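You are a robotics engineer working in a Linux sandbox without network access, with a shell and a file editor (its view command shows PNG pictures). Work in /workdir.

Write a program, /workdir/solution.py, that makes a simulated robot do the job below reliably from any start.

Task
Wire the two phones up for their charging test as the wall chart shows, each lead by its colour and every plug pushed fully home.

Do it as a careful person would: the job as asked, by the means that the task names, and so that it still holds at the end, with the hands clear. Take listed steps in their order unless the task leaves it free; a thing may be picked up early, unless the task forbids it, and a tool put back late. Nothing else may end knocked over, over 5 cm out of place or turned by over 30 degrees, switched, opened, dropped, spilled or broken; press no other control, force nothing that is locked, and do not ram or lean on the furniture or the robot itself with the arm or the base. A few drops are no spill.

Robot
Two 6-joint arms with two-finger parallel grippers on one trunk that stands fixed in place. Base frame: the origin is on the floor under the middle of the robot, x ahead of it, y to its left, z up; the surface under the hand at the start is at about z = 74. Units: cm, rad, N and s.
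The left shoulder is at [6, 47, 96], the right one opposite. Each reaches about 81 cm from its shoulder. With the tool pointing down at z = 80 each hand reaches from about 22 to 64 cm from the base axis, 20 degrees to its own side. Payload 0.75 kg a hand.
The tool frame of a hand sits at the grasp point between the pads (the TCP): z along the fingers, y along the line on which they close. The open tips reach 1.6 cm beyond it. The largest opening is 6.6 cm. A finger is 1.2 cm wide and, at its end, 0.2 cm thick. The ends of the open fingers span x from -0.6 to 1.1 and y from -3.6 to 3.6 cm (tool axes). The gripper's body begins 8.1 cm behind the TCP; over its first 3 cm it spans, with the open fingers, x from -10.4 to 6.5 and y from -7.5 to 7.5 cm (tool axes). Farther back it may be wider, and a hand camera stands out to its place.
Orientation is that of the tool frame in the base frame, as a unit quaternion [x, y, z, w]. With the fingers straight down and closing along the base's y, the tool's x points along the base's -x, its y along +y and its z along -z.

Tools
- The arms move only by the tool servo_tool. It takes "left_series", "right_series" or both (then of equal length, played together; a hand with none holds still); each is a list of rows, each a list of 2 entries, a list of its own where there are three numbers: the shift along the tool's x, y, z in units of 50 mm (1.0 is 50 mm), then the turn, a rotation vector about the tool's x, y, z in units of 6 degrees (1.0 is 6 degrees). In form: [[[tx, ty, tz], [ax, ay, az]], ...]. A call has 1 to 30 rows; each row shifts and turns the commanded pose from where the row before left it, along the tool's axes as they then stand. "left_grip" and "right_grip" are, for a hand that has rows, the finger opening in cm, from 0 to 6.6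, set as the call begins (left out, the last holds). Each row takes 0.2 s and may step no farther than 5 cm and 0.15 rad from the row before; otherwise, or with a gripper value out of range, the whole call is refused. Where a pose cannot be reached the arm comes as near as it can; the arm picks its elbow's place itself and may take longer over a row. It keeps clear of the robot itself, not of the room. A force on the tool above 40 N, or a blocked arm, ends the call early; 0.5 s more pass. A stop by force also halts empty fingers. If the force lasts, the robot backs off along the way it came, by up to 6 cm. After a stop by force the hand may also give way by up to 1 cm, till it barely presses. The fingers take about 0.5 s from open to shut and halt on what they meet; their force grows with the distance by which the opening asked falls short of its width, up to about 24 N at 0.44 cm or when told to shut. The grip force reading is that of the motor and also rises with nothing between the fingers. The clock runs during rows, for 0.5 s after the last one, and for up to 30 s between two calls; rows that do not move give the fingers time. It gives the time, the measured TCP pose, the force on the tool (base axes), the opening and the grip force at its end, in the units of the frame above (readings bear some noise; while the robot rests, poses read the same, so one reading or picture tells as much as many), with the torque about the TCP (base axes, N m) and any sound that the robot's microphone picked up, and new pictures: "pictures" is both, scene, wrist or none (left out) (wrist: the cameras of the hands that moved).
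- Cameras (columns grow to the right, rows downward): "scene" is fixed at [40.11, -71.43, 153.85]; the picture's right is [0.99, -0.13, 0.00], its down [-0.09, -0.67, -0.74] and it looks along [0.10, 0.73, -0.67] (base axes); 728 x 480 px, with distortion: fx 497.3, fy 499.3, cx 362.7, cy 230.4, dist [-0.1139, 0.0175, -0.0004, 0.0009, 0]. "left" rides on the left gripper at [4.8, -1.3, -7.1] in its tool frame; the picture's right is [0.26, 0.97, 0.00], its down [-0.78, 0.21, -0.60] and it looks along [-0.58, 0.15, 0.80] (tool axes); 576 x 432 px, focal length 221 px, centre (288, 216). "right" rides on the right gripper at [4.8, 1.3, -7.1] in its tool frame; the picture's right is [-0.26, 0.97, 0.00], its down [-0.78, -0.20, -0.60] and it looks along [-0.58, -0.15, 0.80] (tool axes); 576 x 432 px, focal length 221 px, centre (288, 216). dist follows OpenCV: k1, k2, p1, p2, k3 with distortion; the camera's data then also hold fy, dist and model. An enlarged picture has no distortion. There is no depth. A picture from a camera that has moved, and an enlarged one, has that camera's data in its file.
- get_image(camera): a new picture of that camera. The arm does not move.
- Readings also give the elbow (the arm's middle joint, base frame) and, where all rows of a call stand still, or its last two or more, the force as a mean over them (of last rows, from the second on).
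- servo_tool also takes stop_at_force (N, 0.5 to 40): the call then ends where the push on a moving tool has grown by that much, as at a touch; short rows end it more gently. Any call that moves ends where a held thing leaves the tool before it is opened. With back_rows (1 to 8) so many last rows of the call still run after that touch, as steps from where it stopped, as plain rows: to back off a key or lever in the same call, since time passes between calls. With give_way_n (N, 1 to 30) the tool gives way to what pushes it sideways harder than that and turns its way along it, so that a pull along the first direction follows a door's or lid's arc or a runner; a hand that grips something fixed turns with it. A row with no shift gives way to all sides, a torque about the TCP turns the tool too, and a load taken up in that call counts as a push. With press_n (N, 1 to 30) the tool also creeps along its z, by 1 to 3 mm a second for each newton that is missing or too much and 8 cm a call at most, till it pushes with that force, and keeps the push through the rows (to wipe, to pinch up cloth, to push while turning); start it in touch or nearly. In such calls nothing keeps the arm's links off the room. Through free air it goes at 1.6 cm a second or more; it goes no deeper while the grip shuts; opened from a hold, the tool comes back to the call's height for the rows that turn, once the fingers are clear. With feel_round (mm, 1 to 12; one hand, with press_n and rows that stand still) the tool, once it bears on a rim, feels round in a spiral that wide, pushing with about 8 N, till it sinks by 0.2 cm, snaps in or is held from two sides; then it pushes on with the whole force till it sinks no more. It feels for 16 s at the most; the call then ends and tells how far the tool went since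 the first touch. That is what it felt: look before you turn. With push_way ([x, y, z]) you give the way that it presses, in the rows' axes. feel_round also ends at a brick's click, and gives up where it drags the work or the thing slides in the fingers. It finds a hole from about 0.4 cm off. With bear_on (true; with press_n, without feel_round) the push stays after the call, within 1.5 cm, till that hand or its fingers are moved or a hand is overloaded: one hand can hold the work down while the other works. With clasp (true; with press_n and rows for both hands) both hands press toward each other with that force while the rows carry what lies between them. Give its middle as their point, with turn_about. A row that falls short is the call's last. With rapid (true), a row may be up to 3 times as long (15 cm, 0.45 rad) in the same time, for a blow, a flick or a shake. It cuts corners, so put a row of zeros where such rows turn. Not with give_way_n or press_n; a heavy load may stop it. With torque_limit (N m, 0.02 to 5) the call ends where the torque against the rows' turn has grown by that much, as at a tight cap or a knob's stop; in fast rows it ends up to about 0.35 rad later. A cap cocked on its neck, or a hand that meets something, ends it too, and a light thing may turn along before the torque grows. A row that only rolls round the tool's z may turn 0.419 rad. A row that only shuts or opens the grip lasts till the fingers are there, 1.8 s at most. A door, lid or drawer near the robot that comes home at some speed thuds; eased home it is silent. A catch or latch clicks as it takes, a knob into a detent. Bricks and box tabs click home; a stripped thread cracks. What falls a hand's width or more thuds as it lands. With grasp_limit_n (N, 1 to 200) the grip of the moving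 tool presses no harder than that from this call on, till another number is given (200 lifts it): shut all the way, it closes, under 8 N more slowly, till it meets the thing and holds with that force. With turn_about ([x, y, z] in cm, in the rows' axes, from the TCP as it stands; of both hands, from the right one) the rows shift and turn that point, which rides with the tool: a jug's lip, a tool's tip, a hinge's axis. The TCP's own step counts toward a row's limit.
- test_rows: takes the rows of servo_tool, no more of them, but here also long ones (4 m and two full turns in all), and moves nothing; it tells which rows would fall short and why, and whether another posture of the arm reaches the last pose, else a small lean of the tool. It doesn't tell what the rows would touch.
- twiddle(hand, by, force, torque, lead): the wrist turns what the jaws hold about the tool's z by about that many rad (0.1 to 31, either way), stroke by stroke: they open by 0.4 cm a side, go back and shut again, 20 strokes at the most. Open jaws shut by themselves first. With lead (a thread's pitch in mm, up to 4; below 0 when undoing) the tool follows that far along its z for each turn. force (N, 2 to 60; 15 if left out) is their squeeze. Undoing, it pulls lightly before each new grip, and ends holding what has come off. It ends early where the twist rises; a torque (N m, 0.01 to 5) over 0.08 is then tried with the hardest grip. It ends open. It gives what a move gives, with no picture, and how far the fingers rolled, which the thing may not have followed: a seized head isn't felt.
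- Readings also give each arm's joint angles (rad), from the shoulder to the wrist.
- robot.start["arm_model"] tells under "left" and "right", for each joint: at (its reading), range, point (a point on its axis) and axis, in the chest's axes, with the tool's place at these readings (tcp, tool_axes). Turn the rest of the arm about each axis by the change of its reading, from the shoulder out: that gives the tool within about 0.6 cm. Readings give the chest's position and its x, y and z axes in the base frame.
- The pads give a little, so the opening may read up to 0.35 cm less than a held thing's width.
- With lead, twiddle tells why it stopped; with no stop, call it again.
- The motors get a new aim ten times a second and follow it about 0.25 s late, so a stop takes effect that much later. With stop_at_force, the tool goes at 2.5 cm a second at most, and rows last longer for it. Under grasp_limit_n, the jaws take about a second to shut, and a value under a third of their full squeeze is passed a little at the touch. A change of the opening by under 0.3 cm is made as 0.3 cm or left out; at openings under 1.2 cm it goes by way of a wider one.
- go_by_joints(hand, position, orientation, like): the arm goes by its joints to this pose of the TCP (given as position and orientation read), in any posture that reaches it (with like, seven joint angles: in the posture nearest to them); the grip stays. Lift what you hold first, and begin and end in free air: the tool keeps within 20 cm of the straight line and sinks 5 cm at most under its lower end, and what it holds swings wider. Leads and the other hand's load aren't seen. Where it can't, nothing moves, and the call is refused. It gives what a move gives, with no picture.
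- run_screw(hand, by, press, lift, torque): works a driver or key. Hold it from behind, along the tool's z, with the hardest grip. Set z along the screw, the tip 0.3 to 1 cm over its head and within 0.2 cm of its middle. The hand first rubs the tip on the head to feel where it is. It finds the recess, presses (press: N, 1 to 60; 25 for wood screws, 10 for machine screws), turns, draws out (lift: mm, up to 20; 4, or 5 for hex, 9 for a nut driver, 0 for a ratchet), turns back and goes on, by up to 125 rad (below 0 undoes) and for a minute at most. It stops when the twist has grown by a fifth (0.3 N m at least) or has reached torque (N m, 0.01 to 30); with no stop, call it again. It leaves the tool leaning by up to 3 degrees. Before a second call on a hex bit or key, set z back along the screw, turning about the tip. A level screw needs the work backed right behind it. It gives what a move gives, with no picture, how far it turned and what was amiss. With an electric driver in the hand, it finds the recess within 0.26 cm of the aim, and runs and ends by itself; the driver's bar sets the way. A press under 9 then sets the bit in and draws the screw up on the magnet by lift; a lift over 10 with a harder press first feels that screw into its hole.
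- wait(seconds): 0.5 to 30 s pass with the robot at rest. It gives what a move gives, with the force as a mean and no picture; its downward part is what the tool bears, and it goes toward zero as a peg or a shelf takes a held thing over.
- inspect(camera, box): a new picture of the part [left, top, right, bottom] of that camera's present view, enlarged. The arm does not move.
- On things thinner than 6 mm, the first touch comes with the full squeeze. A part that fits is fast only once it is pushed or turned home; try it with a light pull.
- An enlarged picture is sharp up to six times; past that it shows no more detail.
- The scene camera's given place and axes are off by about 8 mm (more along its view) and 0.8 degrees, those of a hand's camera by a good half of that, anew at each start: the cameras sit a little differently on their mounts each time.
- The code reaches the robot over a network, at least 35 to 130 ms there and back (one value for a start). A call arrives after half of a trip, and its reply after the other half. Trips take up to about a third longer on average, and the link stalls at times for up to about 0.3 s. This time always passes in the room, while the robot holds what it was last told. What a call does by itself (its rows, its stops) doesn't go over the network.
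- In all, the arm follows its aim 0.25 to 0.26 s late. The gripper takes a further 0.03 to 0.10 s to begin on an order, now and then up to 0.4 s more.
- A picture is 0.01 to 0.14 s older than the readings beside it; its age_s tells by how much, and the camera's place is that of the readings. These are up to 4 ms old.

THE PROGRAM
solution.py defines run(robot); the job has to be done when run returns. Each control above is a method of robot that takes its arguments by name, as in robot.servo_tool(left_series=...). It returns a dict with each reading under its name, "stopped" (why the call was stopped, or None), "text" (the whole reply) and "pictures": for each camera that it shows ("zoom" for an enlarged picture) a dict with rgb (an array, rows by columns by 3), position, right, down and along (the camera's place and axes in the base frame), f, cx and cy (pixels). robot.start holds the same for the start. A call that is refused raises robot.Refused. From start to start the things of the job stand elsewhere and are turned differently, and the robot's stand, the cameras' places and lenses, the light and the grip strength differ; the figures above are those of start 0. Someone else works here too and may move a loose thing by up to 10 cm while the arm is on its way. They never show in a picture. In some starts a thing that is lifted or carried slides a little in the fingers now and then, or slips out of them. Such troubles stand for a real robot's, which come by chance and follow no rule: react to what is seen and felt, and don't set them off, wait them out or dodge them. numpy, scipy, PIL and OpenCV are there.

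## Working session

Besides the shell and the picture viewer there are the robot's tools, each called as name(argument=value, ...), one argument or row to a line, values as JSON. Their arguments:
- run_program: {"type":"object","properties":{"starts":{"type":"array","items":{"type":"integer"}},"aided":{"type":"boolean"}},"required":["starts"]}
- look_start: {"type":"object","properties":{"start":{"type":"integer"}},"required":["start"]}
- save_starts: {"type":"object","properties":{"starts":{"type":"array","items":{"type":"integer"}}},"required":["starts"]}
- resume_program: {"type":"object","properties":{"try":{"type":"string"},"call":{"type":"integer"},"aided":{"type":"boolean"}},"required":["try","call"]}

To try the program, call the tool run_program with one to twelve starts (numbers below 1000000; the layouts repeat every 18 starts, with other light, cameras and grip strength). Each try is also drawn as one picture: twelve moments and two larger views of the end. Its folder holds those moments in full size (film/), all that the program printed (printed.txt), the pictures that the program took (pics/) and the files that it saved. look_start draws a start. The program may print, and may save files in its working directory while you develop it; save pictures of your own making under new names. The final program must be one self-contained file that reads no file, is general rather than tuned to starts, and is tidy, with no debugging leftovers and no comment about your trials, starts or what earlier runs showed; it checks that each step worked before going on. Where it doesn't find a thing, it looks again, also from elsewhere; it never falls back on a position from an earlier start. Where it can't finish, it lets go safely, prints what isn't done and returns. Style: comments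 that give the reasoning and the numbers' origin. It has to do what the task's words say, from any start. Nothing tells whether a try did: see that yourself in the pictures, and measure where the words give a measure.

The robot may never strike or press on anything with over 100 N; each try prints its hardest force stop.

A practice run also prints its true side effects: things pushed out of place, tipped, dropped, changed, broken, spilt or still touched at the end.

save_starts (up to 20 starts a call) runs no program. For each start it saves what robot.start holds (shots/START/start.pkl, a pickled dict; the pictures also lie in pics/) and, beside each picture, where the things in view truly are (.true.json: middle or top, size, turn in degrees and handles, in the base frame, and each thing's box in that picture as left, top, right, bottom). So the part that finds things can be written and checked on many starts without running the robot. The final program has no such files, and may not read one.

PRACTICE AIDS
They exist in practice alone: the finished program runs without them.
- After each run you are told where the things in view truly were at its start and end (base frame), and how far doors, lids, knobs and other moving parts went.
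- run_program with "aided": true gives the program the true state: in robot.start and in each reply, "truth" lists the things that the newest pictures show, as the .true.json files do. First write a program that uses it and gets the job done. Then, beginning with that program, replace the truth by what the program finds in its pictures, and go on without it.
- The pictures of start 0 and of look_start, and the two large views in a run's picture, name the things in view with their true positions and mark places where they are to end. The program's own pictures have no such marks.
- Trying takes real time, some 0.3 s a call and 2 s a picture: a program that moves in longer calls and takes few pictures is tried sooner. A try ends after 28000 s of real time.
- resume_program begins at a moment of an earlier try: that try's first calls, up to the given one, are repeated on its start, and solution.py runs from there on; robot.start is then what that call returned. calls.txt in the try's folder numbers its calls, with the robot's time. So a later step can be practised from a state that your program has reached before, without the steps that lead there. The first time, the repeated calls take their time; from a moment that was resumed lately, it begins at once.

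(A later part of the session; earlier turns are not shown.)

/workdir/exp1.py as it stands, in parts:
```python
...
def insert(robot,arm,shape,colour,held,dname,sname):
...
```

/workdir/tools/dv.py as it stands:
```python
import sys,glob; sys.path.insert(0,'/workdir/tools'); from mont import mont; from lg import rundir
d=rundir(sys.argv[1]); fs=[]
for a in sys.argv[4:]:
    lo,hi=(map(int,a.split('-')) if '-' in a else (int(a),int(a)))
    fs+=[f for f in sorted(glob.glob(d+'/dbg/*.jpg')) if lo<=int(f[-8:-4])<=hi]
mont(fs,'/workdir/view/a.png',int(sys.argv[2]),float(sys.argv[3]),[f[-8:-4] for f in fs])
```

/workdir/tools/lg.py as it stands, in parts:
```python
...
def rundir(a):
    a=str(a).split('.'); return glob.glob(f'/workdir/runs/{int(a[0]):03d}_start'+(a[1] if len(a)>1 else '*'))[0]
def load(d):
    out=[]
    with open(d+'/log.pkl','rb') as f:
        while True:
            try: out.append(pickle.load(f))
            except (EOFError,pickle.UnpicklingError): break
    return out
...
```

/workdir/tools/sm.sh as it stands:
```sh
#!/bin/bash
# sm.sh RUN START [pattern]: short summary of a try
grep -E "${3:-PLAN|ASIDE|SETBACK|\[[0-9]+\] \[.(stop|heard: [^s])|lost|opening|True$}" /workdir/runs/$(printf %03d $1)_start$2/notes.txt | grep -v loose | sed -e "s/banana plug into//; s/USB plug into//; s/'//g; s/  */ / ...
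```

run_program(
  starts=[4,7,13,19],
  aided=true,
)

```text
start 4: the program ran to its end; ended at 2404 s after 1609 calls; force stops 5, the hardest at 47 N; side effects: none; picture: runs/028_start4/film.png
truly, at the start (base frame, cm): red lead middle [32.7, 2.5, 74.3]; red banana plug middle [44.2, 7.4, 74.5], turned -86.0 degrees; red banana plug middle [44.8, -0.6, 74.5], turned -86.0 degrees; black lead middle [27.1, 24.6, 74.3]; black banana plug middle [39.6, 24.0, 74.5], turned -112.0 degrees; black banana plug middle [36.6, 16.5, 74.5], turned -112.0 degrees; blue lead middle [30.3, -2.7, 74.3]; blue wide usb plug middle [40.9, 3.3, 74.5], turned -80.0 degrees; blue small usb plug middle [42.3, -4.6, 74.4], turned -80.0 degrees; white lead middle [28.9, -18.2, 74.2]; white wide usb plug middle [40.3, -14.3, 74.5], turned -91.0 degrees; white small usb plug middle [40.3, -22.3, 74.4], turned -91.0 degrees; bench supply middle [60.8, 31.3, 81.5], turned -83.0 degrees; charge meter middle [59.8, 11.3, 78.8], turned -86.0 degrees
truly, at the end (base frame, cm): red lead middle [35.5, 17.8, 74.4]; red banana plug middle [49.7, 13.6, 74.5], turned -113.0 degrees; red banana plug middle [37.1, 6.2, 74.5], turned -144.0 degrees; black lead middle [35.9, 23.1, 74.4]; black banana plug middle [46.3, 31.0, 74.5], turned -70.0 degrees; black banana plug middle [48.6, 17.6, 74.5], turned -101.0 degrees; blue lead middle [45.4, -6.9, 76.1]; blue wide usb plug middle [53.3, 5.4, 78.0], turned -101.0 degrees; blue small usb plug middle [56.0, -19.3, 78.0], turned -91.0 degrees; white lead middle [40.4, -11.1, 75.0]; white wide usb plug middle [38.6, 1.5, 74.5], turned -34.0 degrees; white small usb plug middle [55.3, -8.5, 78.0], turned -85.0 degrees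; bench supply middle [61.8, 30.8, 81.5], turned -77.0 degrees
Not done: red banana plug into meter PLUS: the plug has slid too far in the fingers.
Not done: red banana plug into supply PLUS: the device is not where it was.
Not done: black banana plug into supply MINUS: the plug is not where it was.
Not done: black banana plug into meter MINUS: the plug is not where it was.
Not done: blue wide USB plug into meter OUT B: the arm was held up on its way.
Not done: white wide USB plug into meter OUT A: the plug is not where it was.

start 7: the program ran to its end; ended at 793 s after 531 calls; force stops 0; side effects: none; picture: runs/028_start7/film.png
truly, at the start (base frame, cm): red lead middle [32.0, -6.8, 74.3]; red banana plug middle [43.3, -1.9, 74.5], turned -90.0 degrees; red banana plug middle [44.3, -9.8, 74.5], turned -85.0 degrees; black lead middle [30.2, 11.9, 74.3]; black banana plug middle [42.4, 14.3, 74.5], turned -98.0 degrees; black banana plug middle [41.4, 6.4, 74.5], turned -98.0 degrees; blue lead middle [25.8, -8.0, 74.3]; blue wide usb plug middle [38.1, -7.2, 74.5], turned -106.0 degrees; blue small usb plug middle [35.6, -14.7, 74.4], turned -102.0 degrees; white lead middle [30.9, -25.2, 74.2]; white wide usb plug middle [42.9, -23.6, 74.5], turned -102.0 degrees; white small usb plug middle [41.2, -31.5, 74.4], turned -102.0 degrees; bench supply middle [60.5, 14.4, 81.5], turned -92.0 degrees; charge meter middle [58.1, -4.5, 78.8], turned -87.0 degrees
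truly, at the end (base frame, cm): red lead middle [38.3, 5.1, 76.5]; red banana plug middle [49.8, 11.9, 78.0], turned -93.0 degrees; red banana plug middle [49.9, -1.9, 78.0], turned -87.0 degrees; black lead middle [38.6, 10.4, 76.0]; black banana plug middle [50.0, 17.9, 78.0], turned -92.0 degrees; black banana plug middle [49.6, 2.6, 78.0], turned -87.0 degrees; blue lead middle [39.2, -23.0, 76.3]; blue wide usb plug middle [50.1, -12.5, 78.0], turned -86.0 degrees; blue small usb plug middle [48.4, -34.7, 78.1], turned -92.0 degrees; white lead middle [38.4, -15.5, 76.0]; white wide usb plug middle [49.9, -7.8, 78.0], turned -86.0 degrees; white small usb plug middle [48.7, -23.7, 78.0], turned -93.0 degrees; phone holder middle [57.5, -29.4, 76.3], turned -92.0 degrees

start 13: the program ran to its end; ended at 756 s after 495 calls; force stops 0; side effects: none; picture: runs/028_start13/film.png
truly, at the start (base frame, cm): red lead middle [31.0, -2.3, 74.3]; red banana plug middle [42.2, 3.4, 74.5], turned -82.0 degrees; red banana plug middle [43.2, -4.4, 74.5], turned -80.0 degrees; black lead middle [31.0, 24.7, 74.3]; black banana plug middle [42.8, 28.7, 74.5], turned -90.0 degrees; black banana plug middle [42.8, 20.7, 74.5], turned -90.0 degrees; blue lead middle [27.5, -11.9, 74.3]; blue wide usb plug middle [38.3, -3.9, 74.5], turned -62.0 degrees; blue small usb plug middle [38.0, -12.1, 74.4], turned -68.0 degrees; white lead middle [30.3, -25.1, 74.2]; white wide usb plug middle [42.4, -25.8, 74.5], turned -113.0 degrees; white small usb plug middle [39.3, -33.2, 74.4], turned -113.0 degrees; charge meter middle [58.0, 0.5, 78.8], turned -90.0 degrees; bench supply middle [65.9, 19.6, 81.5], turned -86.0 degrees
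truly, at the end (base frame, cm): red lead middle [43.7, 7.0, 75.1]; red banana plug middle [55.5, 15.8, 78.0], turned -86.0 degrees; red banana plug middle [50.1, -8.2, 74.6], turned -166.0 degrees; black lead middle [41.4, 16.1, 76.1]; black banana plug middle [55.1, 21.8, 78.0], turned -86.0 degrees; black banana plug middle [50.0, 8.0, 78.0], turned -90.0 degrees; blue lead middle [38.5, -16.1, 76.0]; blue wide usb plug middle [49.6, -7.1, 78.0], turned -89.0 degrees; blue small usb plug middle [47.5, -28.4, 77.9], turned -98.0 degrees; white lead middle [38.4, -12.1, 76.3]; white wide usb plug middle [49.6, -2.3, 77.9], turned -90.0 degrees; white small usb plug middle [47.8, -17.7, 78.0], turned -89.0 degrees; phone holder middle [56.7, -23.3, 76.3], turned -91.0 degrees
Not done: red banana plug into meter PLUS: the plug or its device is not to be seen.

start 19: the program ran to its end; ended at 2276 s after 1470 calls; force stops 0; side effects: none; picture: runs/028_start19/film.png
truly, at the start (base frame, cm): red lead middle [31.0, 0.8, 74.3]; red banana plug middle [41.2, 8.0, 74.5], turned -73.0 degrees; red banana plug middle [43.5, 0.4, 74.5], turned -73.0 degrees; black lead middle [25.8, 20.2, 74.3]; black banana plug middle [35.0, 28.6, 74.5], turned -66.0 degrees; black banana plug middle [38.2, 21.2, 74.5], turned -66.0 degrees; blue lead middle [25.7, -2.7, 74.3]; blue wide usb plug middle [37.0, 1.7, 74.5], turned -88.0 degrees; blue small usb plug middle [37.2, -6.3, 74.4], turned -88.0 degrees; white lead middle [32.2, -18.4, 74.2]; white wide usb plug middle [42.9, -12.8, 74.5], turned -82.0 degrees; white small usb plug middle [44.1, -20.7, 74.4], turned -82.0 degrees; charge meter middle [59.7, 4.8, 78.8], turned -94.0 degrees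; bench supply middle [62.1, 24.9, 81.5], turned -83.0 degrees; phone holder middle [62.2, -19.0, 76.3], turned -85.0 degrees
truly, at the end (base frame, cm): red lead middle [36.9, 19.9, 75.3]; red banana plug middle [51.9, 20.7, 78.0], turned -83.0 degrees; red banana plug middle [42.3, 10.0, 74.5], turned -119.0 degrees; black lead middle [37.9, 22.0, 75.1]; black banana plug middle [51.1, 26.6, 78.0], turned -83.0 degrees; black banana plug middle [47.5, 14.4, 74.5], turned -97.0 degrees; blue lead middle [42.6, -13.7, 76.2]; blue wide usb plug middle [50.9, -1.9, 77.9], turned -94.0 degrees; blue small usb plug middle [53.8, -25.2, 78.0], turned -88.0 degrees; white lead middle [41.6, -5.8, 75.9]; white wide usb plug middle [51.7, 2.7, 78.0], turned -94.0 degrees; white small usb plug middle [52.8, -14.3, 78.0], turned -88.0 degrees; bench supply middle [62.1, 24.9, 81.5], turned -83.0 degrees
Not done: red banana plug into meter PLUS: the plug does not go in.
Not done: black banana plug into meter MINUS: the plug has slid too far in the fingers.
```

```bash
cd /workdir; for s in 7 13; do echo == $s; bash tools/sm.sh 28 $s 'PLAN|ASIDE|SETBACK|UPPER|MISS|OPTIONS|SEATED|\[[0-9]+\] \[.(stop|heard: [^s])|lost|opening|True$'; done
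```

```text
== 7
14 L OPTIONS [(red, meter, 8), (red, supply, 2), (black, supply, 0), (black, meter, 0)]
17 L UPPER red meter PLUS blue wide meter OUT B [np.int64(2), np.int64(1)]
17 R ASIDE blue wide meter OUT B [38.54 -5.96 74.48] [ 0. 0. -19.5] [ 42.28 -11.89 74.48] [ 0. 0. -0.2] 64
42 L OPTIONS [(red, meter, 8), (red, supply, 2), (black, supply, 0), (black, meter, 0)]
42 L PLAN black supply MINUS 0.95 left 52 0 0.95
76 L push 15 [ 1.55 0.03 -0.01] [-12.69 -2.18 0.01] True
87 L OPTIONS [(red, meter, 8), (red, supply, 1), (black, meter, 0)]
87 L PLAN black meter MINUS 0.87 left 52 -15 0.87
122 L push 14 [ 1.23 -0.09 0.08] [-6.98 -5.77 -4.87] True
138 L OPTIONS [(red, meter, 8), (red, supply, 1)]
147 R OPTIONS [(blue, meter, 9), (blue, holder, 1), (white, meter, 3), (white, holder, 6)]
147 R ASIDE blue wide meter OUT B [ 43.89 -10.96 74.48] [ 0. 0. -16.8] [ 44.18 -14.83 74.48] [ 0. 0. -0.2] 64
168 L OPTIONS [(red, meter, 8), (red, supply, 0)]
168 L PLAN red supply PLUS 0.39 left 52 0 0.95
196 L MISS the plug does not go in
220 L push 15 [ 1.55 -0.01 0.05] [-12.65 -1.2 1.47] True
229 L OPTIONS [(red, meter, 0)]
229 L PLAN red meter PLUS 0.49 left 40 -30 0.86
293 R OPTIONS [(blue, meter, 6), (blue, holder, 1), (white, meter, 0), (white, holder, 6)]
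293 R PLAN white wide meter OUT A 0.68 right 40 0 0.68
330 R push 14 [0.56 0.03 0.11] [-11.2 0.34 -0.08] True
342 R OPTIONS [(blue, meter, 6), (blue, holder, 0), (white, holder, 0)]
342 R PLAN blue small holder blue phone 0.57 right 76 0 0.57
356 R socket lost 0.16 4
360 L SETBACK blue small holder blue phone the device is not where it was
372 R OPTIONS [(blue, meter, 6), (blue, holder, 1), (white, holder, 0)]
372 R PLAN white small holder white phone 0.93 right 52 0 0.93
403 R push 13 [ 0.55 -0.09 0.07] [-8.11 1.01 -1.12] True
411 R OPTIONS [(blue, meter, 0), (blue, holder, 0)]
411 R PLAN blue wide meter OUT B 0.86 right 46 0 0.86
448 R push 14 [ 0.53 -0.01 0.12] [-7.51 3.27 -1.03] True
458 R OPTIONS [(blue, holder, 0)]
458 R PLAN blue small holder blue phone 0.57 right 76 0 0.57
491 R push 14 [ 0.46 -0.06 0.04] [-8.58 0.66 -3.39] True
499 R SEATED blue small holder blue phone [ 0.01 -0.01 0. ] [ 0.4 1.6 -0.5] 1.0 69 (0.88, 44)
503 R SEATED white small holder white phone [-0.02 -0.02 0.02] [-0.4 -1.6 -1. ] 1.0 65 (0.89, 51)
507 R SEATED blue wide meter OUT B [-0.01 -0.02 0.06] [ 0.1 -3.3 0.6] 1.0 91 (1.0, 35)
511 R SEATED white wide meter OUT A [-0.1 0.01 0.09] [ 0.4 -2.7 0.8] 0.99 87 (1.0, 54)
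516 L SEATED red meter PLUS [-0.05 -0.01 0. ] [-1.2 -0.2 -0.9] 0.94 49 (1.0, 65)
520 L SEATED black meter MINUS [-0.1 0. 0. ] [-0.9 0.3 -0.2] 0.85 53 (1.0, 67)
524 L SEATED red supply PLUS [ 0.06 0.02 -0.02] [ 1.8 -0.3 0.5] 0.85 52 (1.0, 59)
528 L SEATED black supply MINUS [0.2 0.07 0.01] [ 3. -5.1 0.6] 0.88 56 (1.0, 55)
== 13
14 L OPTIONS [(red, meter, 6), (red, supply, 1), (black, supply, 6), (black, meter, 0)]
17 L UPPER red meter PLUS blue wide meter OUT B [np.int64(2), np.int64(1)]
17 R ASIDE blue wide meter OUT B [40.3 -4.56 74.48] [ 0. 0. 32.1] [48.68 -8.9 74.48] [0. 0. 3.2] 64
43 L OPTIONS [(red, meter, 8), (red, supply, 0), (black, supply, 6), (black, meter, 0)]
46 L UPPER red meter PLUS blue wide meter OUT B [np.int64(3), np.int64(4)]
46 L SETBACK red meter PLUS the plug cannot be reached
60 L OPTIONS [(red, meter, 8), (red, supply, 0), (black, supply, 6), (black, meter, 0)]
60 L PLAN red supply PLUS 0.43 left 52 0 0.95
92 L push 15 [ 1.33 -0.01 -0.1 ] [-6.84 -5.08 -3.23] True
102 L OPTIONS [(black, supply, 6), (black, meter, 0)]
102 L PLAN black meter MINUS 0.89 left 52 0 0.89
139 L push 15 [ 1.39 -0.02 0.01] [-11.38 -3.24 -0.84] True
151 L OPTIONS [(black, supply, 0)]
151 L PLAN black supply MINUS 0.95 left 52 0 0.95
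184 L push 15 [ 1.49 0.04 -0.06] [-8.87 -3.5 -2.47] True
197 L OPTIONS [(red, meter, 2)]
205 R OPTIONS [(blue, meter, 3), (blue, holder, 1), (white, meter, 2), (white, holder, 6)]
205 R ASIDE white wide meter OUT A [ 45.32 -27.5 74.48] [ 0. 0. -19.4] [ 46. -23. 74.48] [0. 0. 3.4] 64
230 R OPTIONS [(blue, meter, 3), (blue, holder, 0), (white, meter, 2), (white, holder, 6)]
230 R PLAN blue small holder blue phone 0.88 right 58 0 0.88
259 R push 11.5 [0.39 0.1 0.12] [-4.68 1.71 -5.58] True
270 R OPTIONS [(blue, meter, 3), (white, meter, 2), (white, holder, 6)]
278 L OPTIONS [(red, meter, 2)]
278 R ASIDE blue wide meter OUT B [44.94 -2.42 74.48] [ 0. 0. 48.8] [ 44. -14. 74.48] [0. 0. 3.4] 64
298 R OPTIONS [(blue, meter, 1), (white, meter, 1), (white, holder, 6)]
314 L SETBACK red meter PLUS the plug cannot be reached
325 R OPTIONS [(blue, meter, 0), (white, meter, 0), (white, holder, 6)]
325 R PLAN blue wide meter OUT B 0.74 right 46 0 0.88
362 R push 14 [0.63 0.03 0.12] [-10.14 3.46 0.5 ] True
375 R OPTIONS [(white, meter, 0), (white, holder, 6)]
375 R PLAN white wide meter OUT A 0.69 right 46 0 0.69
410 R push 13 [0.21 0.05 0.1 ] [-5.93 6.33 -2.62] True
420 R OPTIONS [(white, holder, 0)]
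420 R PLAN white small holder white phone 0.98 right 58 0 0.97
449 R push 13 [ 0.38 -0. 0.06] [-6.93 1.51 -1.1 ] True
467 L SEATED black meter MINUS [-0. 0.05 -0.02] [ 2.9 -0.5 0.8] 0.85 53 (1.0, 85)
471 L SEATED red supply PLUS [-0.05 -0.01 -0.01] [-0.1 0.3 0.1] 0.87 53 (1.0, 58)
475 L SEATED black supply MINUS [0.2 0.06 0.01] [ 4.9 -5.4 -0.3] 0.78 51 (1.0, 55)
480 R SEATED blue small holder blue phone [-0.14 0.05 -0. ] [ 1.4 -0.3 -6.8] 0.98 65 (0.96, 50)
484 R SEATED white small holder white phone [-0.03 -0. 0.01] [0. 0.9 1.5] 1.0 60 (0.88, 51)
488 R SEATED blue wide meter OUT B [-0.03 -0.02 0.05] [-0.4 -3.7 1.3] 1.0 91 (0.97, 32)
492 R SEATED white wide meter OUT A [-0.11 0.01 0.09] [ 0.9 -3.8 0.4] 1.0 90 (0.99, 71)
```

View /workdir/runs/028_start13/film.png

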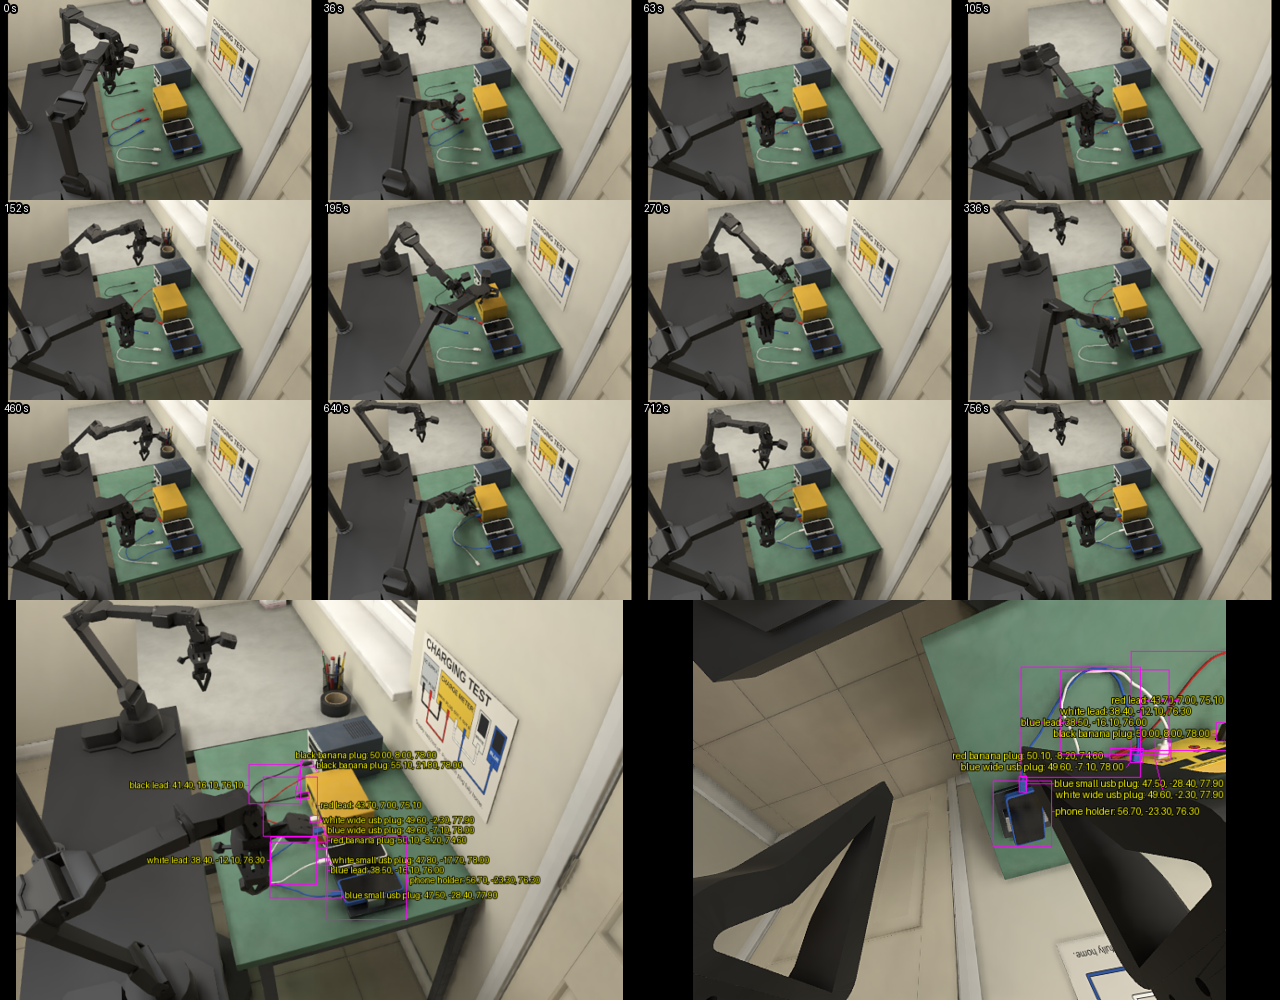

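```bash
cd /workdir && cat tools/tw.py; python3 tools/tw.py 28.13 'red banana' 0.7 | head -40; python3 tools/tw.py 28.13 'blue wide' 0.7 | head; sed -n 1,60p runs/028_start13/notes.txt | cut -c1-170
```

```text
"""tw.py RUN key : print the truth of things whose name holds key, whenever it changes"""
import sys,glob; sys.path.insert(0,'/workdir/tools'); from lg import load, rundir
import numpy as np
L=load(rundir(sys.argv[1])); key=sys.argv[2]; last={}
for n,name,kw,d in L:
    for t in d.get('truth') or []:
        if key in t['name'] and 'lead' not in t['name']:
            v=np.r_[t['centre'],(t.get('yaw') or 0)/10,(t.get('tilt') or 0)/10]
            if t['name'] not in last or np.abs(v-last[t['name']]).max()>float(sys.argv[3]) if len(sys.argv)>3 else 0.15:
                print(n,t['name'][:20],t['centre'],t.get('yaw'),t.get('tilt')); last[t['name']]=v
0 red banana plug [42.2, 3.4, 74.5] -82.0 90
0 red banana plug [43.2, -4.4, 74.5] -80.0 90
1 red banana plug [42.2, 3.4, 74.5] -82.0 90
1 red banana plug [43.2, -4.4, 74.5] -80.0 90
2 red banana plug [42.2, 3.4, 74.5] -82.0 90
2 red banana plug [43.2, -4.4, 74.5] -80.0 90
3 red banana plug [42.2, 3.4, 74.5] -82.0 90
3 red banana plug [43.2, -4.4, 74.5] -80.0 90
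4 red banana plug [42.2, 3.4, 74.5] -82.0 90
4 red banana plug [43.2, -4.4, 74.5] -80.0 90
5 red banana plug [42.2, 3.4, 74.5] -82.0 90
5 red banana plug [43.2, -4.4, 74.5] -80.0 90
6 red banana plug [42.2, 3.4, 74.5] -82.0 90
6 red banana plug [43.2, -4.4, 74.5] -80.0 90
7 red banana plug [42.2, 3.4, 74.5] -82.0 90
7 red banana plug [43.2, -4.4, 74.5] -80.0 90
8 red banana plug [42.2, 3.4, 74.5] -82.0 90
8 red banana plug [43.2, -4.4, 74.5] -80.0 90
9 red banana plug [42.2, 3.4, 74.5] -82.0 90
9 red banana plug [43.2, -4.4, 74.5] -80.0 90
10 red banana plug [42.2, 3.4, 74.5] -82.0 90
10 red banana plug [43.2, -4.4, 74.5] -80.0 90
11 red banana plug [42.2, 3.4, 74.5] -82.0 90
11 red banana plug [43.2, -4.4, 74.5] -80.0 90
12 red banana plug [42.2, 3.4, 74.5] -82.0 90
12 red banana plug [43.2, -4.4, 74.5] -80.0 90
13 red banana plug [42.2, 3.4, 74.5] -82.0 90
13 red banana plug [43.2, -4.4, 74.5] -80.0 90
14 red banana plug [42.2, 3.4, 74.5] -82.0 90
14 red banana plug [43.2, -4.4, 74.5] -80.0 90
15 red banana plug [42.2, 3.4, 74.5] -82.0 90
15 red banana plug [43.2, -4.4, 74.5] -80.0 90
16 red banana plug [42.2, 3.4, 74.5] -82.0 90
16 red banana plug [43.2, -4.4, 74.5] -80.0 90
17 red banana plug [42.2, 3.4, 74.5] -82.0 90
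17 red banana plug [43.2, -4.4, 74.5] -80.0 90
18 red banana plug [42.2, 3.4, 74.5] -82.0 90
18 red banana plug [43.2, -4.4, 74.5] -80.0 90
19 red banana plug [42.2, 3.4, 74.5] -82.0 90
19 red banana plug [43.2, -4.4, 74.5] -80.0 90
0 blue wide usb plug [38.3, -3.9, 74.5] -62.0 88
29 blue wide usb plug [35.9, -5.5, 76.9] -61.0 85
30 blue wide usb plug [46.7, -8.7, 80.5] -91.0 84
31 blue wide usb plug [47.0, -8.7, 74.7] -91.0 84
32 blue wide usb plug [46.9, -8.3, 74.5] -105.0 90
70 blue wide usb plug [45.4, -5.2, 74.5] -119.0 90
84 blue wide usb plug [45.8, -4.5, 74.5] -125.0 90
241 blue wide usb plug [45.7, -3.1, 74.7] -45.0 90
287 blue wide usb plug [43.6, -5.4, 77.0] -44.0 87
288 blue wide usb plug [42.4, -14.1, 79.6] -92.0 88
3 R spot holder [ 50.84 -24.1   75.68] [-3.7 -0.5  2.5] 0.83 175
3 R spot meter [52.08 -0.34 73.46] [-4.2 -1.8  3.2] 0.95 196
6 L spot meter [51.51  0.52 73.81] [-1.8  0.6  2.5] 0.97 199
6 L spot supply [55.86 19.24 73.54] [-1.7  0.   6.6] 0.92 168
8 L above supply [ 0.06 -0.09  0.22] [1.3 0.2 0.1] 0.94 154
8 L above meter [-0.22 -0.11 -0.19] [ 0.8 -0.  -0.5] 0.95 138
9 L loose black banana [42.91 28.87 74.14] [0.2 0.7 2.4] [0.96] 99 False False
10 L loose black banana [43.19 20.66 74.49] [-0.9  0.4  2.2] [0.97] 100 False False
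11 L loose blue wide USB [39.67 -3.55 74.65] [-1.2  0.2 31.4] [0.35, 0.99] 91 True False
12 L loose blue small USB [ 39.79 -12.22  74.08] [-0.2  0.3 24.8] [0.96, 0.33] 89 False False
13 L loose red banana [44.47 -4.42 74.6 ] [-1.4 -0.1 12.4] [1.0] 103 False False
14 L loose red banana [43.22  3.4  74.59] [0.1 0.2 9.7] [1.0] 105 False False
14 L OPTIONS [('red', 'meter', 6), ('red', 'supply', 1), ('black', 'supply', 6), ('black', 'meter', 0)]
16 L above supply [ 0.92  1.41 -1.58] [2.  0.4 3.9] 1.0 20
16 L above meter [-0.49  0.9  -0.44] [ 1.3 -0.1 -0.2] 0.92 190
17 L UPPER red banana plug into meter PLUS blue wide USB plug into meter OUT B [np.int64(2), np.int64(1)]
17 R ASIDE blue wide USB plug into meter OUT B [40.3  -4.56 74.48] [ 0.   0.  32.1] [48.68 -8.9  74.48] [0.  0.  3.2] 64
20 R plug [39.87 -3.67 74.09] [-4.2 -1.6 33.2] off [-0.43  0.89 -0.39] 0.96 93
22 R plug [39.78 -3.33 74.32] [-4.2 -0.6 33.3] off [-0.08  0.33  0.23] 0.95 88
22 R take [ 0.26 -0.55  2.37] [ 0.25 -0.56  2.4 ] [ 0.  -1.2 -0.3] [0.66 0.07 1.86]
24 R plug [39.7  -3.12 74.26] [-4.2 -0.5 33.5] off [-0.08  0.22 -0.06] 1.0 89
24 R take [-0.47 -0.48  0.11] [-0.47 -0.49  0.1 ] [-0.2  0.6 -0.3] [ -6.33 -10.31  10.3 ]
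26 R plug [39.72 -3.08 74.32] [-4.2 -0.4 33.5] off [0.02 0.04 0.07] 0.97 83
26 R take [0.04 0.04 0.08] [0.04 0.03 0.08] [-0.3 -0.1 -0.2] [-5.98 -9.95  9.8 ]
37 L above supply [ 0.06 -0.13  0.22] [1.3 0.2 0.1] 0.94 158
37 L above meter [-0.21 -0.14 -0.2 ] [ 0.8 -0.1 -0.5] 0.97 150
38 L loose black banana [42.89 28.87 74.1 ] [0.1 0.7 2.4] [0.96] 99 False False
39 L loose black banana [43.18 20.66 74.47] [-1.   0.4  2.3] [0.97] 100 False False
40 L loose blue wide USB [48.65 -8.69 74.56] [ -0.5   0.1 -12.7] [0.69, 1.0] 98 True False
41 L loose blue small USB [ 41.87 -13.86  74.31] [ 1.8  0.8 -2.9] [1.0, 0.41] 101 True False
42 L loose red banana [43.22  3.99 74.4 ] [ 1.   0.1 33.6] [1.0] 104 False False
43 L loose red banana [ 50.29 -10.87  73.77] [  0.9   0.  159.2] [0.71] 62 True False
43 L OPTIONS [('red', 'meter', 8), ('red', 'supply', 0), ('black', 'supply', 6), ('black', 'meter', 0)]
45 L above supply [ 1.13  1.52 -1.39] [2.1 0.6 0.1] 1.0 18
45 L above meter [-0.48  1.04 -0.46] [ 1.2 -0.3 -0.3] 0.92 190
46 L UPPER red banana plug into meter PLUS blue wide USB plug into meter OUT B [np.int64(3), np.int64(4)]
46 L SETBACK red banana plug into meter PLUS the plug cannot be reached
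49 R spot holder [ 50.73 -24.06  75.67] [-3.8 -0.4  2.4] 0.84 177
49 R spot meter [52.   -0.27 73.38] [-4.1 -1.6  3.3] 0.96 197
52 L spot meter [51.5   0.52 73.83] [-1.7  0.6  2.5] 0.96 198
52 L spot supply [55.87 19.24 73.52] [-1.6  0.1  6.8] 0.91 167
54 L above supply [ 0.03 -0.12  0.23] [ 1.2  0.2 -0.1] 0.94 154
54 L above meter [-0.21 -0.15 -0.19] [ 0.6 -0.  -0.5] 0.97 142
55 L loose black banana [42.88 28.82 74.14] [0.2 0.5 2.5] [0.97] 100 False False
56 L loose black banana [43.19 20.61 74.49] [-0.9  0.3  2.4] [0.97] 100 False False
57 L loose blue wide USB [48.77 -8.72 74.57] [ -0.7   0.2 -12.6] [0.7, 1.0] 98 True False
58 L loose blue small USB [ 42.   -13.95  74.26] [ 1.6  0.8 -2.7] [1.0, 0.42] 100 True False
59 L loose red banana [43.28  3.96 74.45] [ 0.9 -0.2 33.9] [1.0] 104 False False
60 L loose red banana [ 50.32 -10.71  74.06] [ -0.6   2.2 160. ] [0.7] 62 True False
60 L OPTIONS [('red', 'meter', 8), ('red', 'supply', 0), ('black', 'supply', 6), ('black', 'meter', 0)]
60 L PLAN red banana plug into supply PLUS 0.43 left 52 0 0.95
62 L plug [43.05  4.44 74.32] [-1.7  0.1 33.9] off [-0.24  0.48 -0.23] 1.0 89
64 L plug [43.14  4.52 74.41] [-1.8 -0.1 33.9] off [0.09 0.07 0.09] 1.0 84
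64 L take [ 0.24 -0.04  2.27] [ 0.24 -0.04  2.26] [0.4 0.1 0.3] [-2.62  5.74  2.02]
66 L plug [43.13  4.68 74.39] [-1.6 -0.3 35.6] off [-0.01  0.16 -0.01] 0.99 78
66 L take [-0.07 -0.01  0.09] [-0.07 -0.06  0.07] [ 0.3  0.5 -1.6] [-2.76  6.19  2.21]
71 L tip [-5.89 -0.13  6.08] [ 0.6  1.7 -0.3] (0.98, 83)
75 L tip [-2.54 -0.22 -0.06] [ 0.  -0.2  0.3] (1.0, 31)
77 L tip [-0.96  0.26  0.09] [-0.1  0.3 -0.2] (1.0, 27)
79 L tip [-0.42  0.24  0.12] [-0.2  0.1  0.1] (1.0, 29)Traceback (most recent call last):
  File "/workdir/tools/tw.py", line 10, in <module>
    print(n,t['name'][:20],t['centre'],t.get('yaw'),t.get('tilt')); last[t['name']]=v
    ~~~~~^^^^^^^^^^^^^^^^^^^^^^^^^^^^^^^^^^^^^^^^^^^^^^^^^^^^^^^^^
BrokenPipeError: [Errno 32] Broken pipe
```

```bash
cd /workdir && cat > tools/tw.py <<'EOF'
"""tw.py RUN.START key thr [from to]: print the truth of things whose name holds key, whenever it changes"""
import sys,glob; sys.path.insert(0,'/workdir/tools'); from lg import load, rundir
import numpy as np
L=load(rundir(sys.argv[1])); key=sys.argv[2]; last={}; thr=float(sys.argv[3]) if len(sys.argv)>3 else .15
lo,hi=(int(sys.argv[4]),int(sys.argv[5])) if len(sys.argv)>5 else (0,1e9)
out=[]
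for n,name,kw,d in L:
    for t in d.get('truth') or []:
        if key in t['name'] and 'lead' not in t['name']:
            v=np.r_[t['centre'],(t.get('yaw') or 0)/10,(t.get('tilt') or 0)/10]
            olds=last.setdefault(t['name'],[])
            ds=[np.abs(v-o).max() for o in olds]
            if ds and min(ds)<=thr: continue
            if len(olds)<(2 if 'banana' in t['name'] else 1): olds.append(v); k=len(olds)-1
            else:
                others=[np.r_[u['centre']] for u in d['truth'] if u['name']==t['name'] and u is not t]
                k=int(np.argmin([np.linalg.norm((v-o)[:3])+(min(np.linalg.norm(others[0]-p[:3]) for p in olds if p is not o) if others and len(olds)>1 else 0) for o in olds])); olds[k]=v
            if lo<=n<=hi: print(n,t['name'][:10],k,*t['centre'],'h',round(((t.get('yaw') or 0)+90+180)%360-180),'t',t.get('tilt'))
EOF
python3 tools/tw.py 28.13 'red banana' 0.7 | head -30; python3 tools/lg.py 28.13 3 0.85 8 17 26 37 43 46
```

```text
0 red banana 0 42.2 3.4 74.5 h 8 t 90
0 red banana 1 43.2 -4.4 74.5 h 10 t 90
27 red banana 1 42.8 -2.6 74.7 h 18 t 94
29 red banana 1 40.3 -4.9 75.6 h 15 t 71
30 red banana 0 42.4 3.6 74.5 h 29 t 90
30 red banana 1 50.2 -10.7 77.9 h -37 t 55
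31 red banana 1 51.1 -11.2 74.8 h -21 t 97
68 red banana 0 42.3 3.7 76.4 h 31 t 91
70 red banana 0 47.9 15.1 84.0 h 4 t 89
70 red banana 1 50.2 -10.3 74.6 h -45 t 90
72 red banana 0 49.0 15.0 78.1 h 4 t 91
73 red banana 0 51.4 15.3 77.9 h 5 t 91
76 red banana 0 52.9 15.9 78.1 h 4 t 91
80 red banana 0 54.2 15.7 78.0 h 4 t 91
86 red banana 0 55.0 15.7 78.0 h 4 t 91
241 red banana 1 50.1 -10.0 74.6 h -56 t 90
287 red banana 1 50.1 -8.2 74.6 h -76 t 90
```

View /workdir/view/a.png

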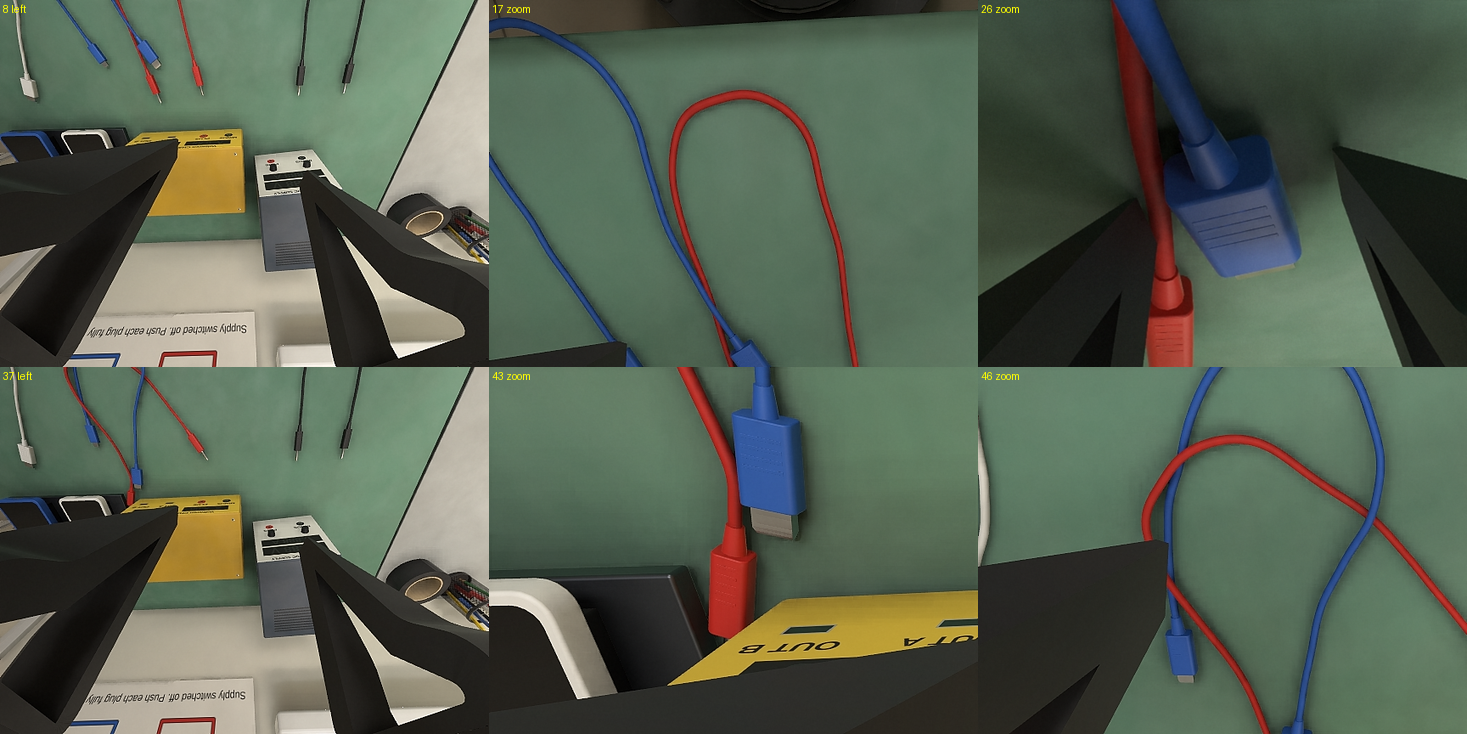

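```bash
cd /workdir && for s in 19; do echo == $s; bash tools/sm.sh 28 $s 'PLAN|ASIDE|SETBACK|UPPER|MISS|SEATED|\[[0-9]+\] \[.(stop|heard: [^s])|lost|opening|True$' | cut -c1-110; done
```

```text
== 19
19 L UPPER red meter PLUS blue wide meter OUT B [np.int64(2), np.int64(1)]
19 L ASIDE blue wide meter OUT B [38.47 1.73 74.48] [0. 0. 3.5] [47. -3. 74.48] [ 0. 0. -2.] 64
42 L PLAN red supply PLUS 0.95 left 52 0 0.95
93 L PLAN black supply MINUS 0.95 left 52 0 0.95
124 L push 14 [ 1.24 0.01 -0.06] [-6.45 -3.32 -3.24] True
136 L PLAN black meter MINUS 0.82 left 46 0 0.83
172 L socket lost 0.21 19
181 L SETBACK black meter MINUS the device is not where it was
205 L PLAN black meter MINUS 0.78 left 46 0 0.83
244 L SETBACK black meter MINUS the plug has slid too far in the fingers
268 L ASIDE black meter MINUS [45.14 8.09 74.55] [ 0. 0. -21.2] [47. 15. 74.55] [ 0. 0. -7.8] 64
291 L PLAN red meter PLUS 0.84 left 64 0 0.88
317 L MISS the tip slid past the hole
328 L MISS the tip slid past the hole
347 L MISS the plug does not go in
360 L MISS the tip slid past the hole
379 L MISS the plug does not go in
390 L MISS the tip slid past the hole
401 L SETBACK red meter PLUS the plug does not go in
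425 R PLAN blue wide meter OUT B 0.59 left 58 0 0.78
459 L push 13 [ 0.54 -0.03 0.07] [-7.99 -2.13 -2.27] True
482 L PLAN red meter PLUS 0.88 left 58 0 0.88
516 L MISS the plug does not go in
527 L MISS the tip slid past the hole
542 L MISS the plug does not go in
553 L MISS the tip slid past the hole
564 L MISS the tip slid past the hole
579 L MISS the plug does not go in
590 L SETBACK red meter PLUS the plug does not go in
612 R PLAN white wide meter OUT A 0.0 None 0 0 0.97
612 R ASIDE white wide meter OUT A [ 43.96 -13.69 74.48] [ 0. 0. 10.1] [36. 4. 74.48] [ 0. 0. -7.5] 64
635 R PLAN white wide meter OUT A 0.96 left 52 0 0.97
670 L push 13 [0.5 0.06 0.04] [-5.59 -4.16 -1.67] True
692 R ASIDE white small holder white phone [ 42.69 -18.3 74.41] [ 0. 0. -49.1] [ 46. -14. 74.41] [0. 0. 7.2] 6
720 R ASIDE blue small holder blue phone [ 39.74 -10.79 74.41] [ 0. 0. -48.6] [ 37. -15. 74.41] [0. 0. 7.2] 64
741 R PLAN white small holder white phone 0.98 right 58 0 0.97
771 R push 14 [ 0.49 0.05 -0.02] [-8.36 1.87 -1. ] True
780 R PLAN blue small holder blue phone 0.87 right 64 0 0.87
809 R push 13 [ 0.5 -0.04 -0.02] [-7.46 0.01 -1.81] True
819 L PLAN red meter PLUS 0.88 left 58 0 0.88
851 L MISS the tip slid past the hole
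862 L MISS the tip slid past the hole
873 L MISS the tip slid past the hole
884 L MISS the tip slid past the hole
899 L MISS the plug does not go in
912 L MISS the tip slid past the hole
924 L SETBACK red meter PLUS the plug does not go in
935 L PLAN black meter MINUS 0.82 left 52 0 0.83
974 L SETBACK black meter MINUS the plug has slid too far in the fingers
985 L PLAN black meter MINUS 0.81 left 58 0 0.83
999 L socket lost 0.0 0
1003 L SETBACK black meter MINUS the device is not where it was
1014 L PLAN red meter PLUS 0.8 left 70 0 0.88
1043 L MISS the tip slid past the hole
1054 L MISS the tip slid past the hole
1069 L MISS the plug does not go in
1082 L MISS the tip slid past the hole
1097 L MISS the tip slid past the hole
1110 L MISS the tip slid past the hole
1122 L SETBACK red meter PLUS the plug does not go in
1133 L PLAN red meter PLUS 0.85 left 46 0 0.88
1165 L MISS the plug does not go in
1180 L MISS the plug does not go in
1191 L MISS the tip slid past the hole
1202 L MISS the tip slid past the hole
1213 L MISS the tip slid past the hole
1224 L MISS the tip slid past the hole
1235 L SETBACK red meter PLUS the plug does not go in
1246 L PLAN black meter MINUS 0.83 left 58 0 0.83
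1273 L SETBACK black meter MINUS the plug has slid too far in the fingers
1284 L PLAN black meter MINUS 0.83 left 58 0 0.83
1311 L SETBACK black meter MINUS the plug has slid too far in the fingers
1322 L PLAN red meter PLUS 0.8 left 70 0 0.88
1356 L MISS the plug does not go in
1373 L MISS the plug does not go in
1384 L MISS the tip slid past the hole
1395 L MISS the tip slid past the hole
1410 L MISS the plug does not go in
1421 L MISS the tip slid past the hole
1432 L SETBACK red meter PLUS the plug does not go in
1442 L SEATED blue wide meter OUT B [-0.25 -0.05 0.09] [ 0.1 -3.8 5.1] 0.94 90 (0.96, 27)
1446 L SEATED blue wide meter OUT B [-0.18 -0.04 0.07] [ 0.4 -6. 5.5] 0.86 85 (1.0, 29)
1450 L SEATED white wide meter OUT A [-0.2 -0.03 0.1 ] [ 0.1 -4.1 5.8] 0.99 93 (0.99, 85)
1454 L SEATED red supply PLUS [ 0.05 -0. -0. ] [ 0.6 -0.5 -0.1] 0.87 54 (1.0, 60)
1458 L SEATED black supply MINUS [ 0.07 0.06 -0. ] [ 3.2 -5.5 0.3] 0.86 56 (1.0, 56)
1463 R SEATED blue small holder blue phone [-0.07 0.03 0. ] [-0.8 1.9 -3.3] 1.0 72 (0.88, 45)
1467 R SEATED white small holder white phone [-0.14 0.01 0.04] [-0.6 2.1 -3.4] 1.0 68 (0.9, 52)
```

```bash
cd /workdir && awk '$1>=136 && $1<=182 || $1>=291 && $1<=350' runs/028_start19/notes.txt | cut -c1-150; python3 tools/tw.py 28.19 'red banana' 0.1 300 350;  python3 tools/tw.py 28.19 'charge meter' 0.1 
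```

```text
136 L loose white wide USB [ 34.71 -13.1   74.48] [  -0.4    0.2 -179.5] [0.26, 0.36] 37 False False
136 L OPTIONS [('red', 'meter', 3), ('black', 'meter', 0)]
136 L PLAN black banana plug into meter MINUS 0.82 left 46 0 0.83
138 L plug [44.83 17.17 74.62] [ -0.9  -1.9 -18.9] off [-0.03  0.11  0.07] 0.8 71
140 L plug [44.66 17.1  74.77] [ -1.4  -1.1 -18.8] off [-0.16 -0.07  0.15] 0.96 81
140 L take [0.08 0.26 2.21] [0.07 0.26 2.23] [ 0.5 -0.6  0.2] [-2.15  2.11  2.63]
142 L plug [44.98 16.6  74.93] [ -2.1  -5.1 -24. ] off [ 0.32 -0.5   0.17] 0.91 72
142 L take [-0.49  0.12  0.15] [-0.47  0.3   0.02] [-0.1  3.7  5.1] [-1.45  2.3   3.33]
144 L plug [45.31 16.08 74.89] [ -2.3  -3.5 -27. ] off [ 0.33 -0.52 -0.04] 0.92 72
144 L take [-0.34  0.21  0.16] [-0.36  0.3   0.21] [ 0.7 -1.6  2.9] [-8.3   7.31 12.04]
146 L plug [45.29 15.92 74.88] [ -2.2  -3.  -27.7] off [-0.02 -0.16 -0.01] 0.95 74
146 L take [-0.12  0.1   0.13] [-0.12  0.12  0.14] [ 0.2 -0.2  0.6] [-4.13  3.97  6.29]
150 L held change [-0.13 -0.   -0.07] [-0.   1.8 -0.4] 1.0 24 0.99
152 L tip [-5.82  0.36  6.63] [-0.4  0.3 -0.4] (1.0, 102)
155 R hold touch [-0.73 -0.74 -3.5 ] [-5.49 -5.85 16.9 ] 5.27
157 R hold [0.72 0.72 0.5 ] [ 3.43  3.3  19.34]
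160 L tip [-4.1  -0.46  0.63] [-0.2  0.2  0.8] (1.0, 18)
162 L tip [-1.43 -0.45 -0.16] [-0.2  0.5 -0.2] (0.82, 18)
164 L tip [-1.36 -0.43 -0.19] [ 0.1  0.8 -0.8] (0.77, 17)
166 L tip [-1.72 -0.79 -0.36] [ 0.4 -0.  -0.1] (0.77, 17)
168 L tip [-1.44 -0.48  0.05] [-0.8 -0.4 -0.3] (0.86, 19)
170 L held change [-0.05  0.   -0.06] [-0.  -0.7  0. ] 0.68 15 0.99
170 L tip [-0.56  0.13 -0.37] [-1.  -0.5  0.2] (0.94, 16)
172 L socket lost 0.21 19
181 L SETBACK black banana plug into meter MINUS the device is not where it was
291 L loose white wide USB [ 33.85 -12.92  74.65] [  -0.4   -0.  -179.5] [0.23, 0.37] 38 False False
291 L OPTIONS [('red', 'meter', 0), ('black', 'meter', 0)]
291 L PLAN red banana plug into meter PLUS 0.84 left 64 0 0.88
293 L plug [44.08 -0.17 74.54] [ -0.9   0.3 -47. ] off [-0.26 -0.12 -0.01] 1.0 94
295 L plug [44.11 -0.08 74.62] [ -1.5   1.  -47. ] off [0.02 0.09 0.08] 1.0 93
295 L take [0.21 0.27 2.65] [0.2  0.26 2.67] [ 0.9 -0.6  0.1] [0.17 0.03 1.97]
297 L plug [44.18 -0.09 74.59] [ -1.7   0.8 -47.1] off [ 0.08 -0.   -0.04] 1.0 88
297 L take [-0.12 -0.13  0.32] [-0.12 -0.13  0.31] [0.1 0.2 0.1] [-4.92  6.77  8.73]
301 L held change [0.05 0.01 0.3 ] [-1.2 -0.1  0.3] 1.0 49 0.99
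303 L tip [-5.52 -0.63  5.9 ] [ 0.3  0.7 -0.2] (1.0, 26)
306 R hold touch [-0.97 -0.41 -3.33] [-4.45 -5.8  16.36] 5.49
308 R hold [0.97 0.42 0.34] [-0.6   0.56 19.24]
311 L tip [-2.78  0.13 -0.23] [-0.2 -0.4  0.1] (1.0, 4)
313 L tip [-1.   -0.12  0.09] [ 0.1 -0.2  0. ] (1.0, 16)
315 L tip [-0.47  0.24  0.14] [-0.  -0.2 -0.3] (1.0, 19)
317 L tip [ 0.04 -0.11 -0.49] [0.3 0.9 0.1] (0.82, 18)
317 L SWEEP 0 [-0.79 -0.61] [ 0.04 -0.11 -0.49] [-10.04   3.5    3.04]
317 L MISS the tip slid past the hole
322 L tip [-2.9  -0.52  1.19] [-0.6 -0.6 -0. ] (0.42, 5)
324 L tip [-0.82  0.07  0.02] [-0.   0.1 -0.1] (1.0, 16)
326 L tip [-0.51  0.32  0.12] [ 0.3 -0.3  0.1] (0.95, 18)
328 L tip [ 0.04  0.13 -0.37] [0.5 0.6 0. ] (0.95, 19)
328 L SWEEP 0.1 [-0.81 -0.59] [ 0.04  0.13 -0.37] [-8.74  2.82  2.15]
328 L MISS the tip slid past the hole
333 L tip [-2.92 -0.45  1.02] [-0.3 -0.4  0.3] (0.45, 5)
335 L tip [-0.9  -0.12  0.19] [-0.2 -0.1 -0.3] (0.94, 17)
337 L tip [-0.45  0.42  0.34] [ 0.  -0.1 -0.1] (0.95, 20)
339 L tip [-0.41  0.35  0.17] [-0.1 -0.1  0.3] (0.95, 18)
341 L tip [-0.42  0.16  0.22] [ 0.  -0.  -0.1] (0.95, 18)
343 L tip [ 0.07 -0.07 -0.12] [ 0.6  1.2 -0.1] (0.83, 19)
343 L SWEEP -0.1 [-0.81 -0.58] [ 0.07 -0.07 -0.12] [-7.98  2.95  2.25]
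345 L tip [ 0.07  0.08 -0.12] [0.7 1.4 0.5] (1.0, 21)
345 L push 7 [ 0.07  0.08 -0.12] [-4.8  -2.16 -1.55] slid 0.0
347 L tip [ 0.12  0.   -0.08] [0.4 1.3 1.1] (0.84, 21)
347 L push 10 [ 0.12  0.   -0.08] [-9.66  0.27 -1.2 ] slid -0.03
347 L MISS the plug does not go in
300 red banana 1 43.1 0.9 76.4 h -49 t 89
302 red banana 1 46.2 9.8 83.9 h -10 t 89
304 red banana 1 47.1 9.8 78.5 h -10 t 90
306 red banana 1 47.0 10.0 78.3 h -10 t 90
309 red banana 1 48.8 10.0 77.7 h -9 t 90
312 red banana 1 50.7 9.9 78.1 h -9 t 89
314 red banana 1 51.3 10.2 78.1 h -10 t 89
316 red banana 1 51.7 9.8 77.6 h -9 t 88
318 red banana 1 51.5 10.2 77.3 h -9 t 87
319 red banana 1 48.6 10.9 76.4 h -9 t 88
320 red banana 1 48.7 9.8 79.2 h -9 t 90
323 red banana 1 50.9 10.4 78.1 h -9 t 89
325 red banana 1 51.2 10.4 78.1 h -9 t 89
326 red banana 1 51.2 10.4 78.2 h -9 t 89
327 red banana 1 51.7 10.1 77.7 h -9 t 88
329 red banana 1 51.6 10.5 77.2 h -9 t 87
330 red banana 1 48.5 10.9 76.7 h -9 t 87
331 red banana 1 48.7 9.9 79.1 h -9 t 89
334 red banana 1 50.8 10.1 78.2 h -9 t 89
336 red banana 1 51.3 10.5 78.4 h -9 t 89
338 red banana 1 51.3 10.3 78.2 h -9 t 89
340 red banana 1 51.2 10.1 78.3 h -9 t 89
342 red banana 1 51.7 9.8 78.0 h -9 t 88
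344 red banana 1 51.7 9.8 78.0 h -9 t 87
348 red banana 1 51.6 9.9 77.9 h -8 t 87
349 red banana 1 48.5 10.8 76.8 h -9 t 87
350 red banana 1 48.7 9.9 78.9 h -10 t 90
0 charge met 0 59.7 4.8 78.8 h -4 t 0
167 charge met 0 59.9 4.6 78.8 h -5 t 0
169 charge met 0 60.3 4.5 78.8 h -8 t 0
233 charge met 0 60.5 4.3 78.8 h -9 t 0
552 charge met 0 60.6 4.3 78.8 h -9 t 0
```

```bash
cd /workdir && python3 tools/dv.py 28.19 3 0.85 152 160 162 168 170 172 311 315 317
```

```text
(no output)
```

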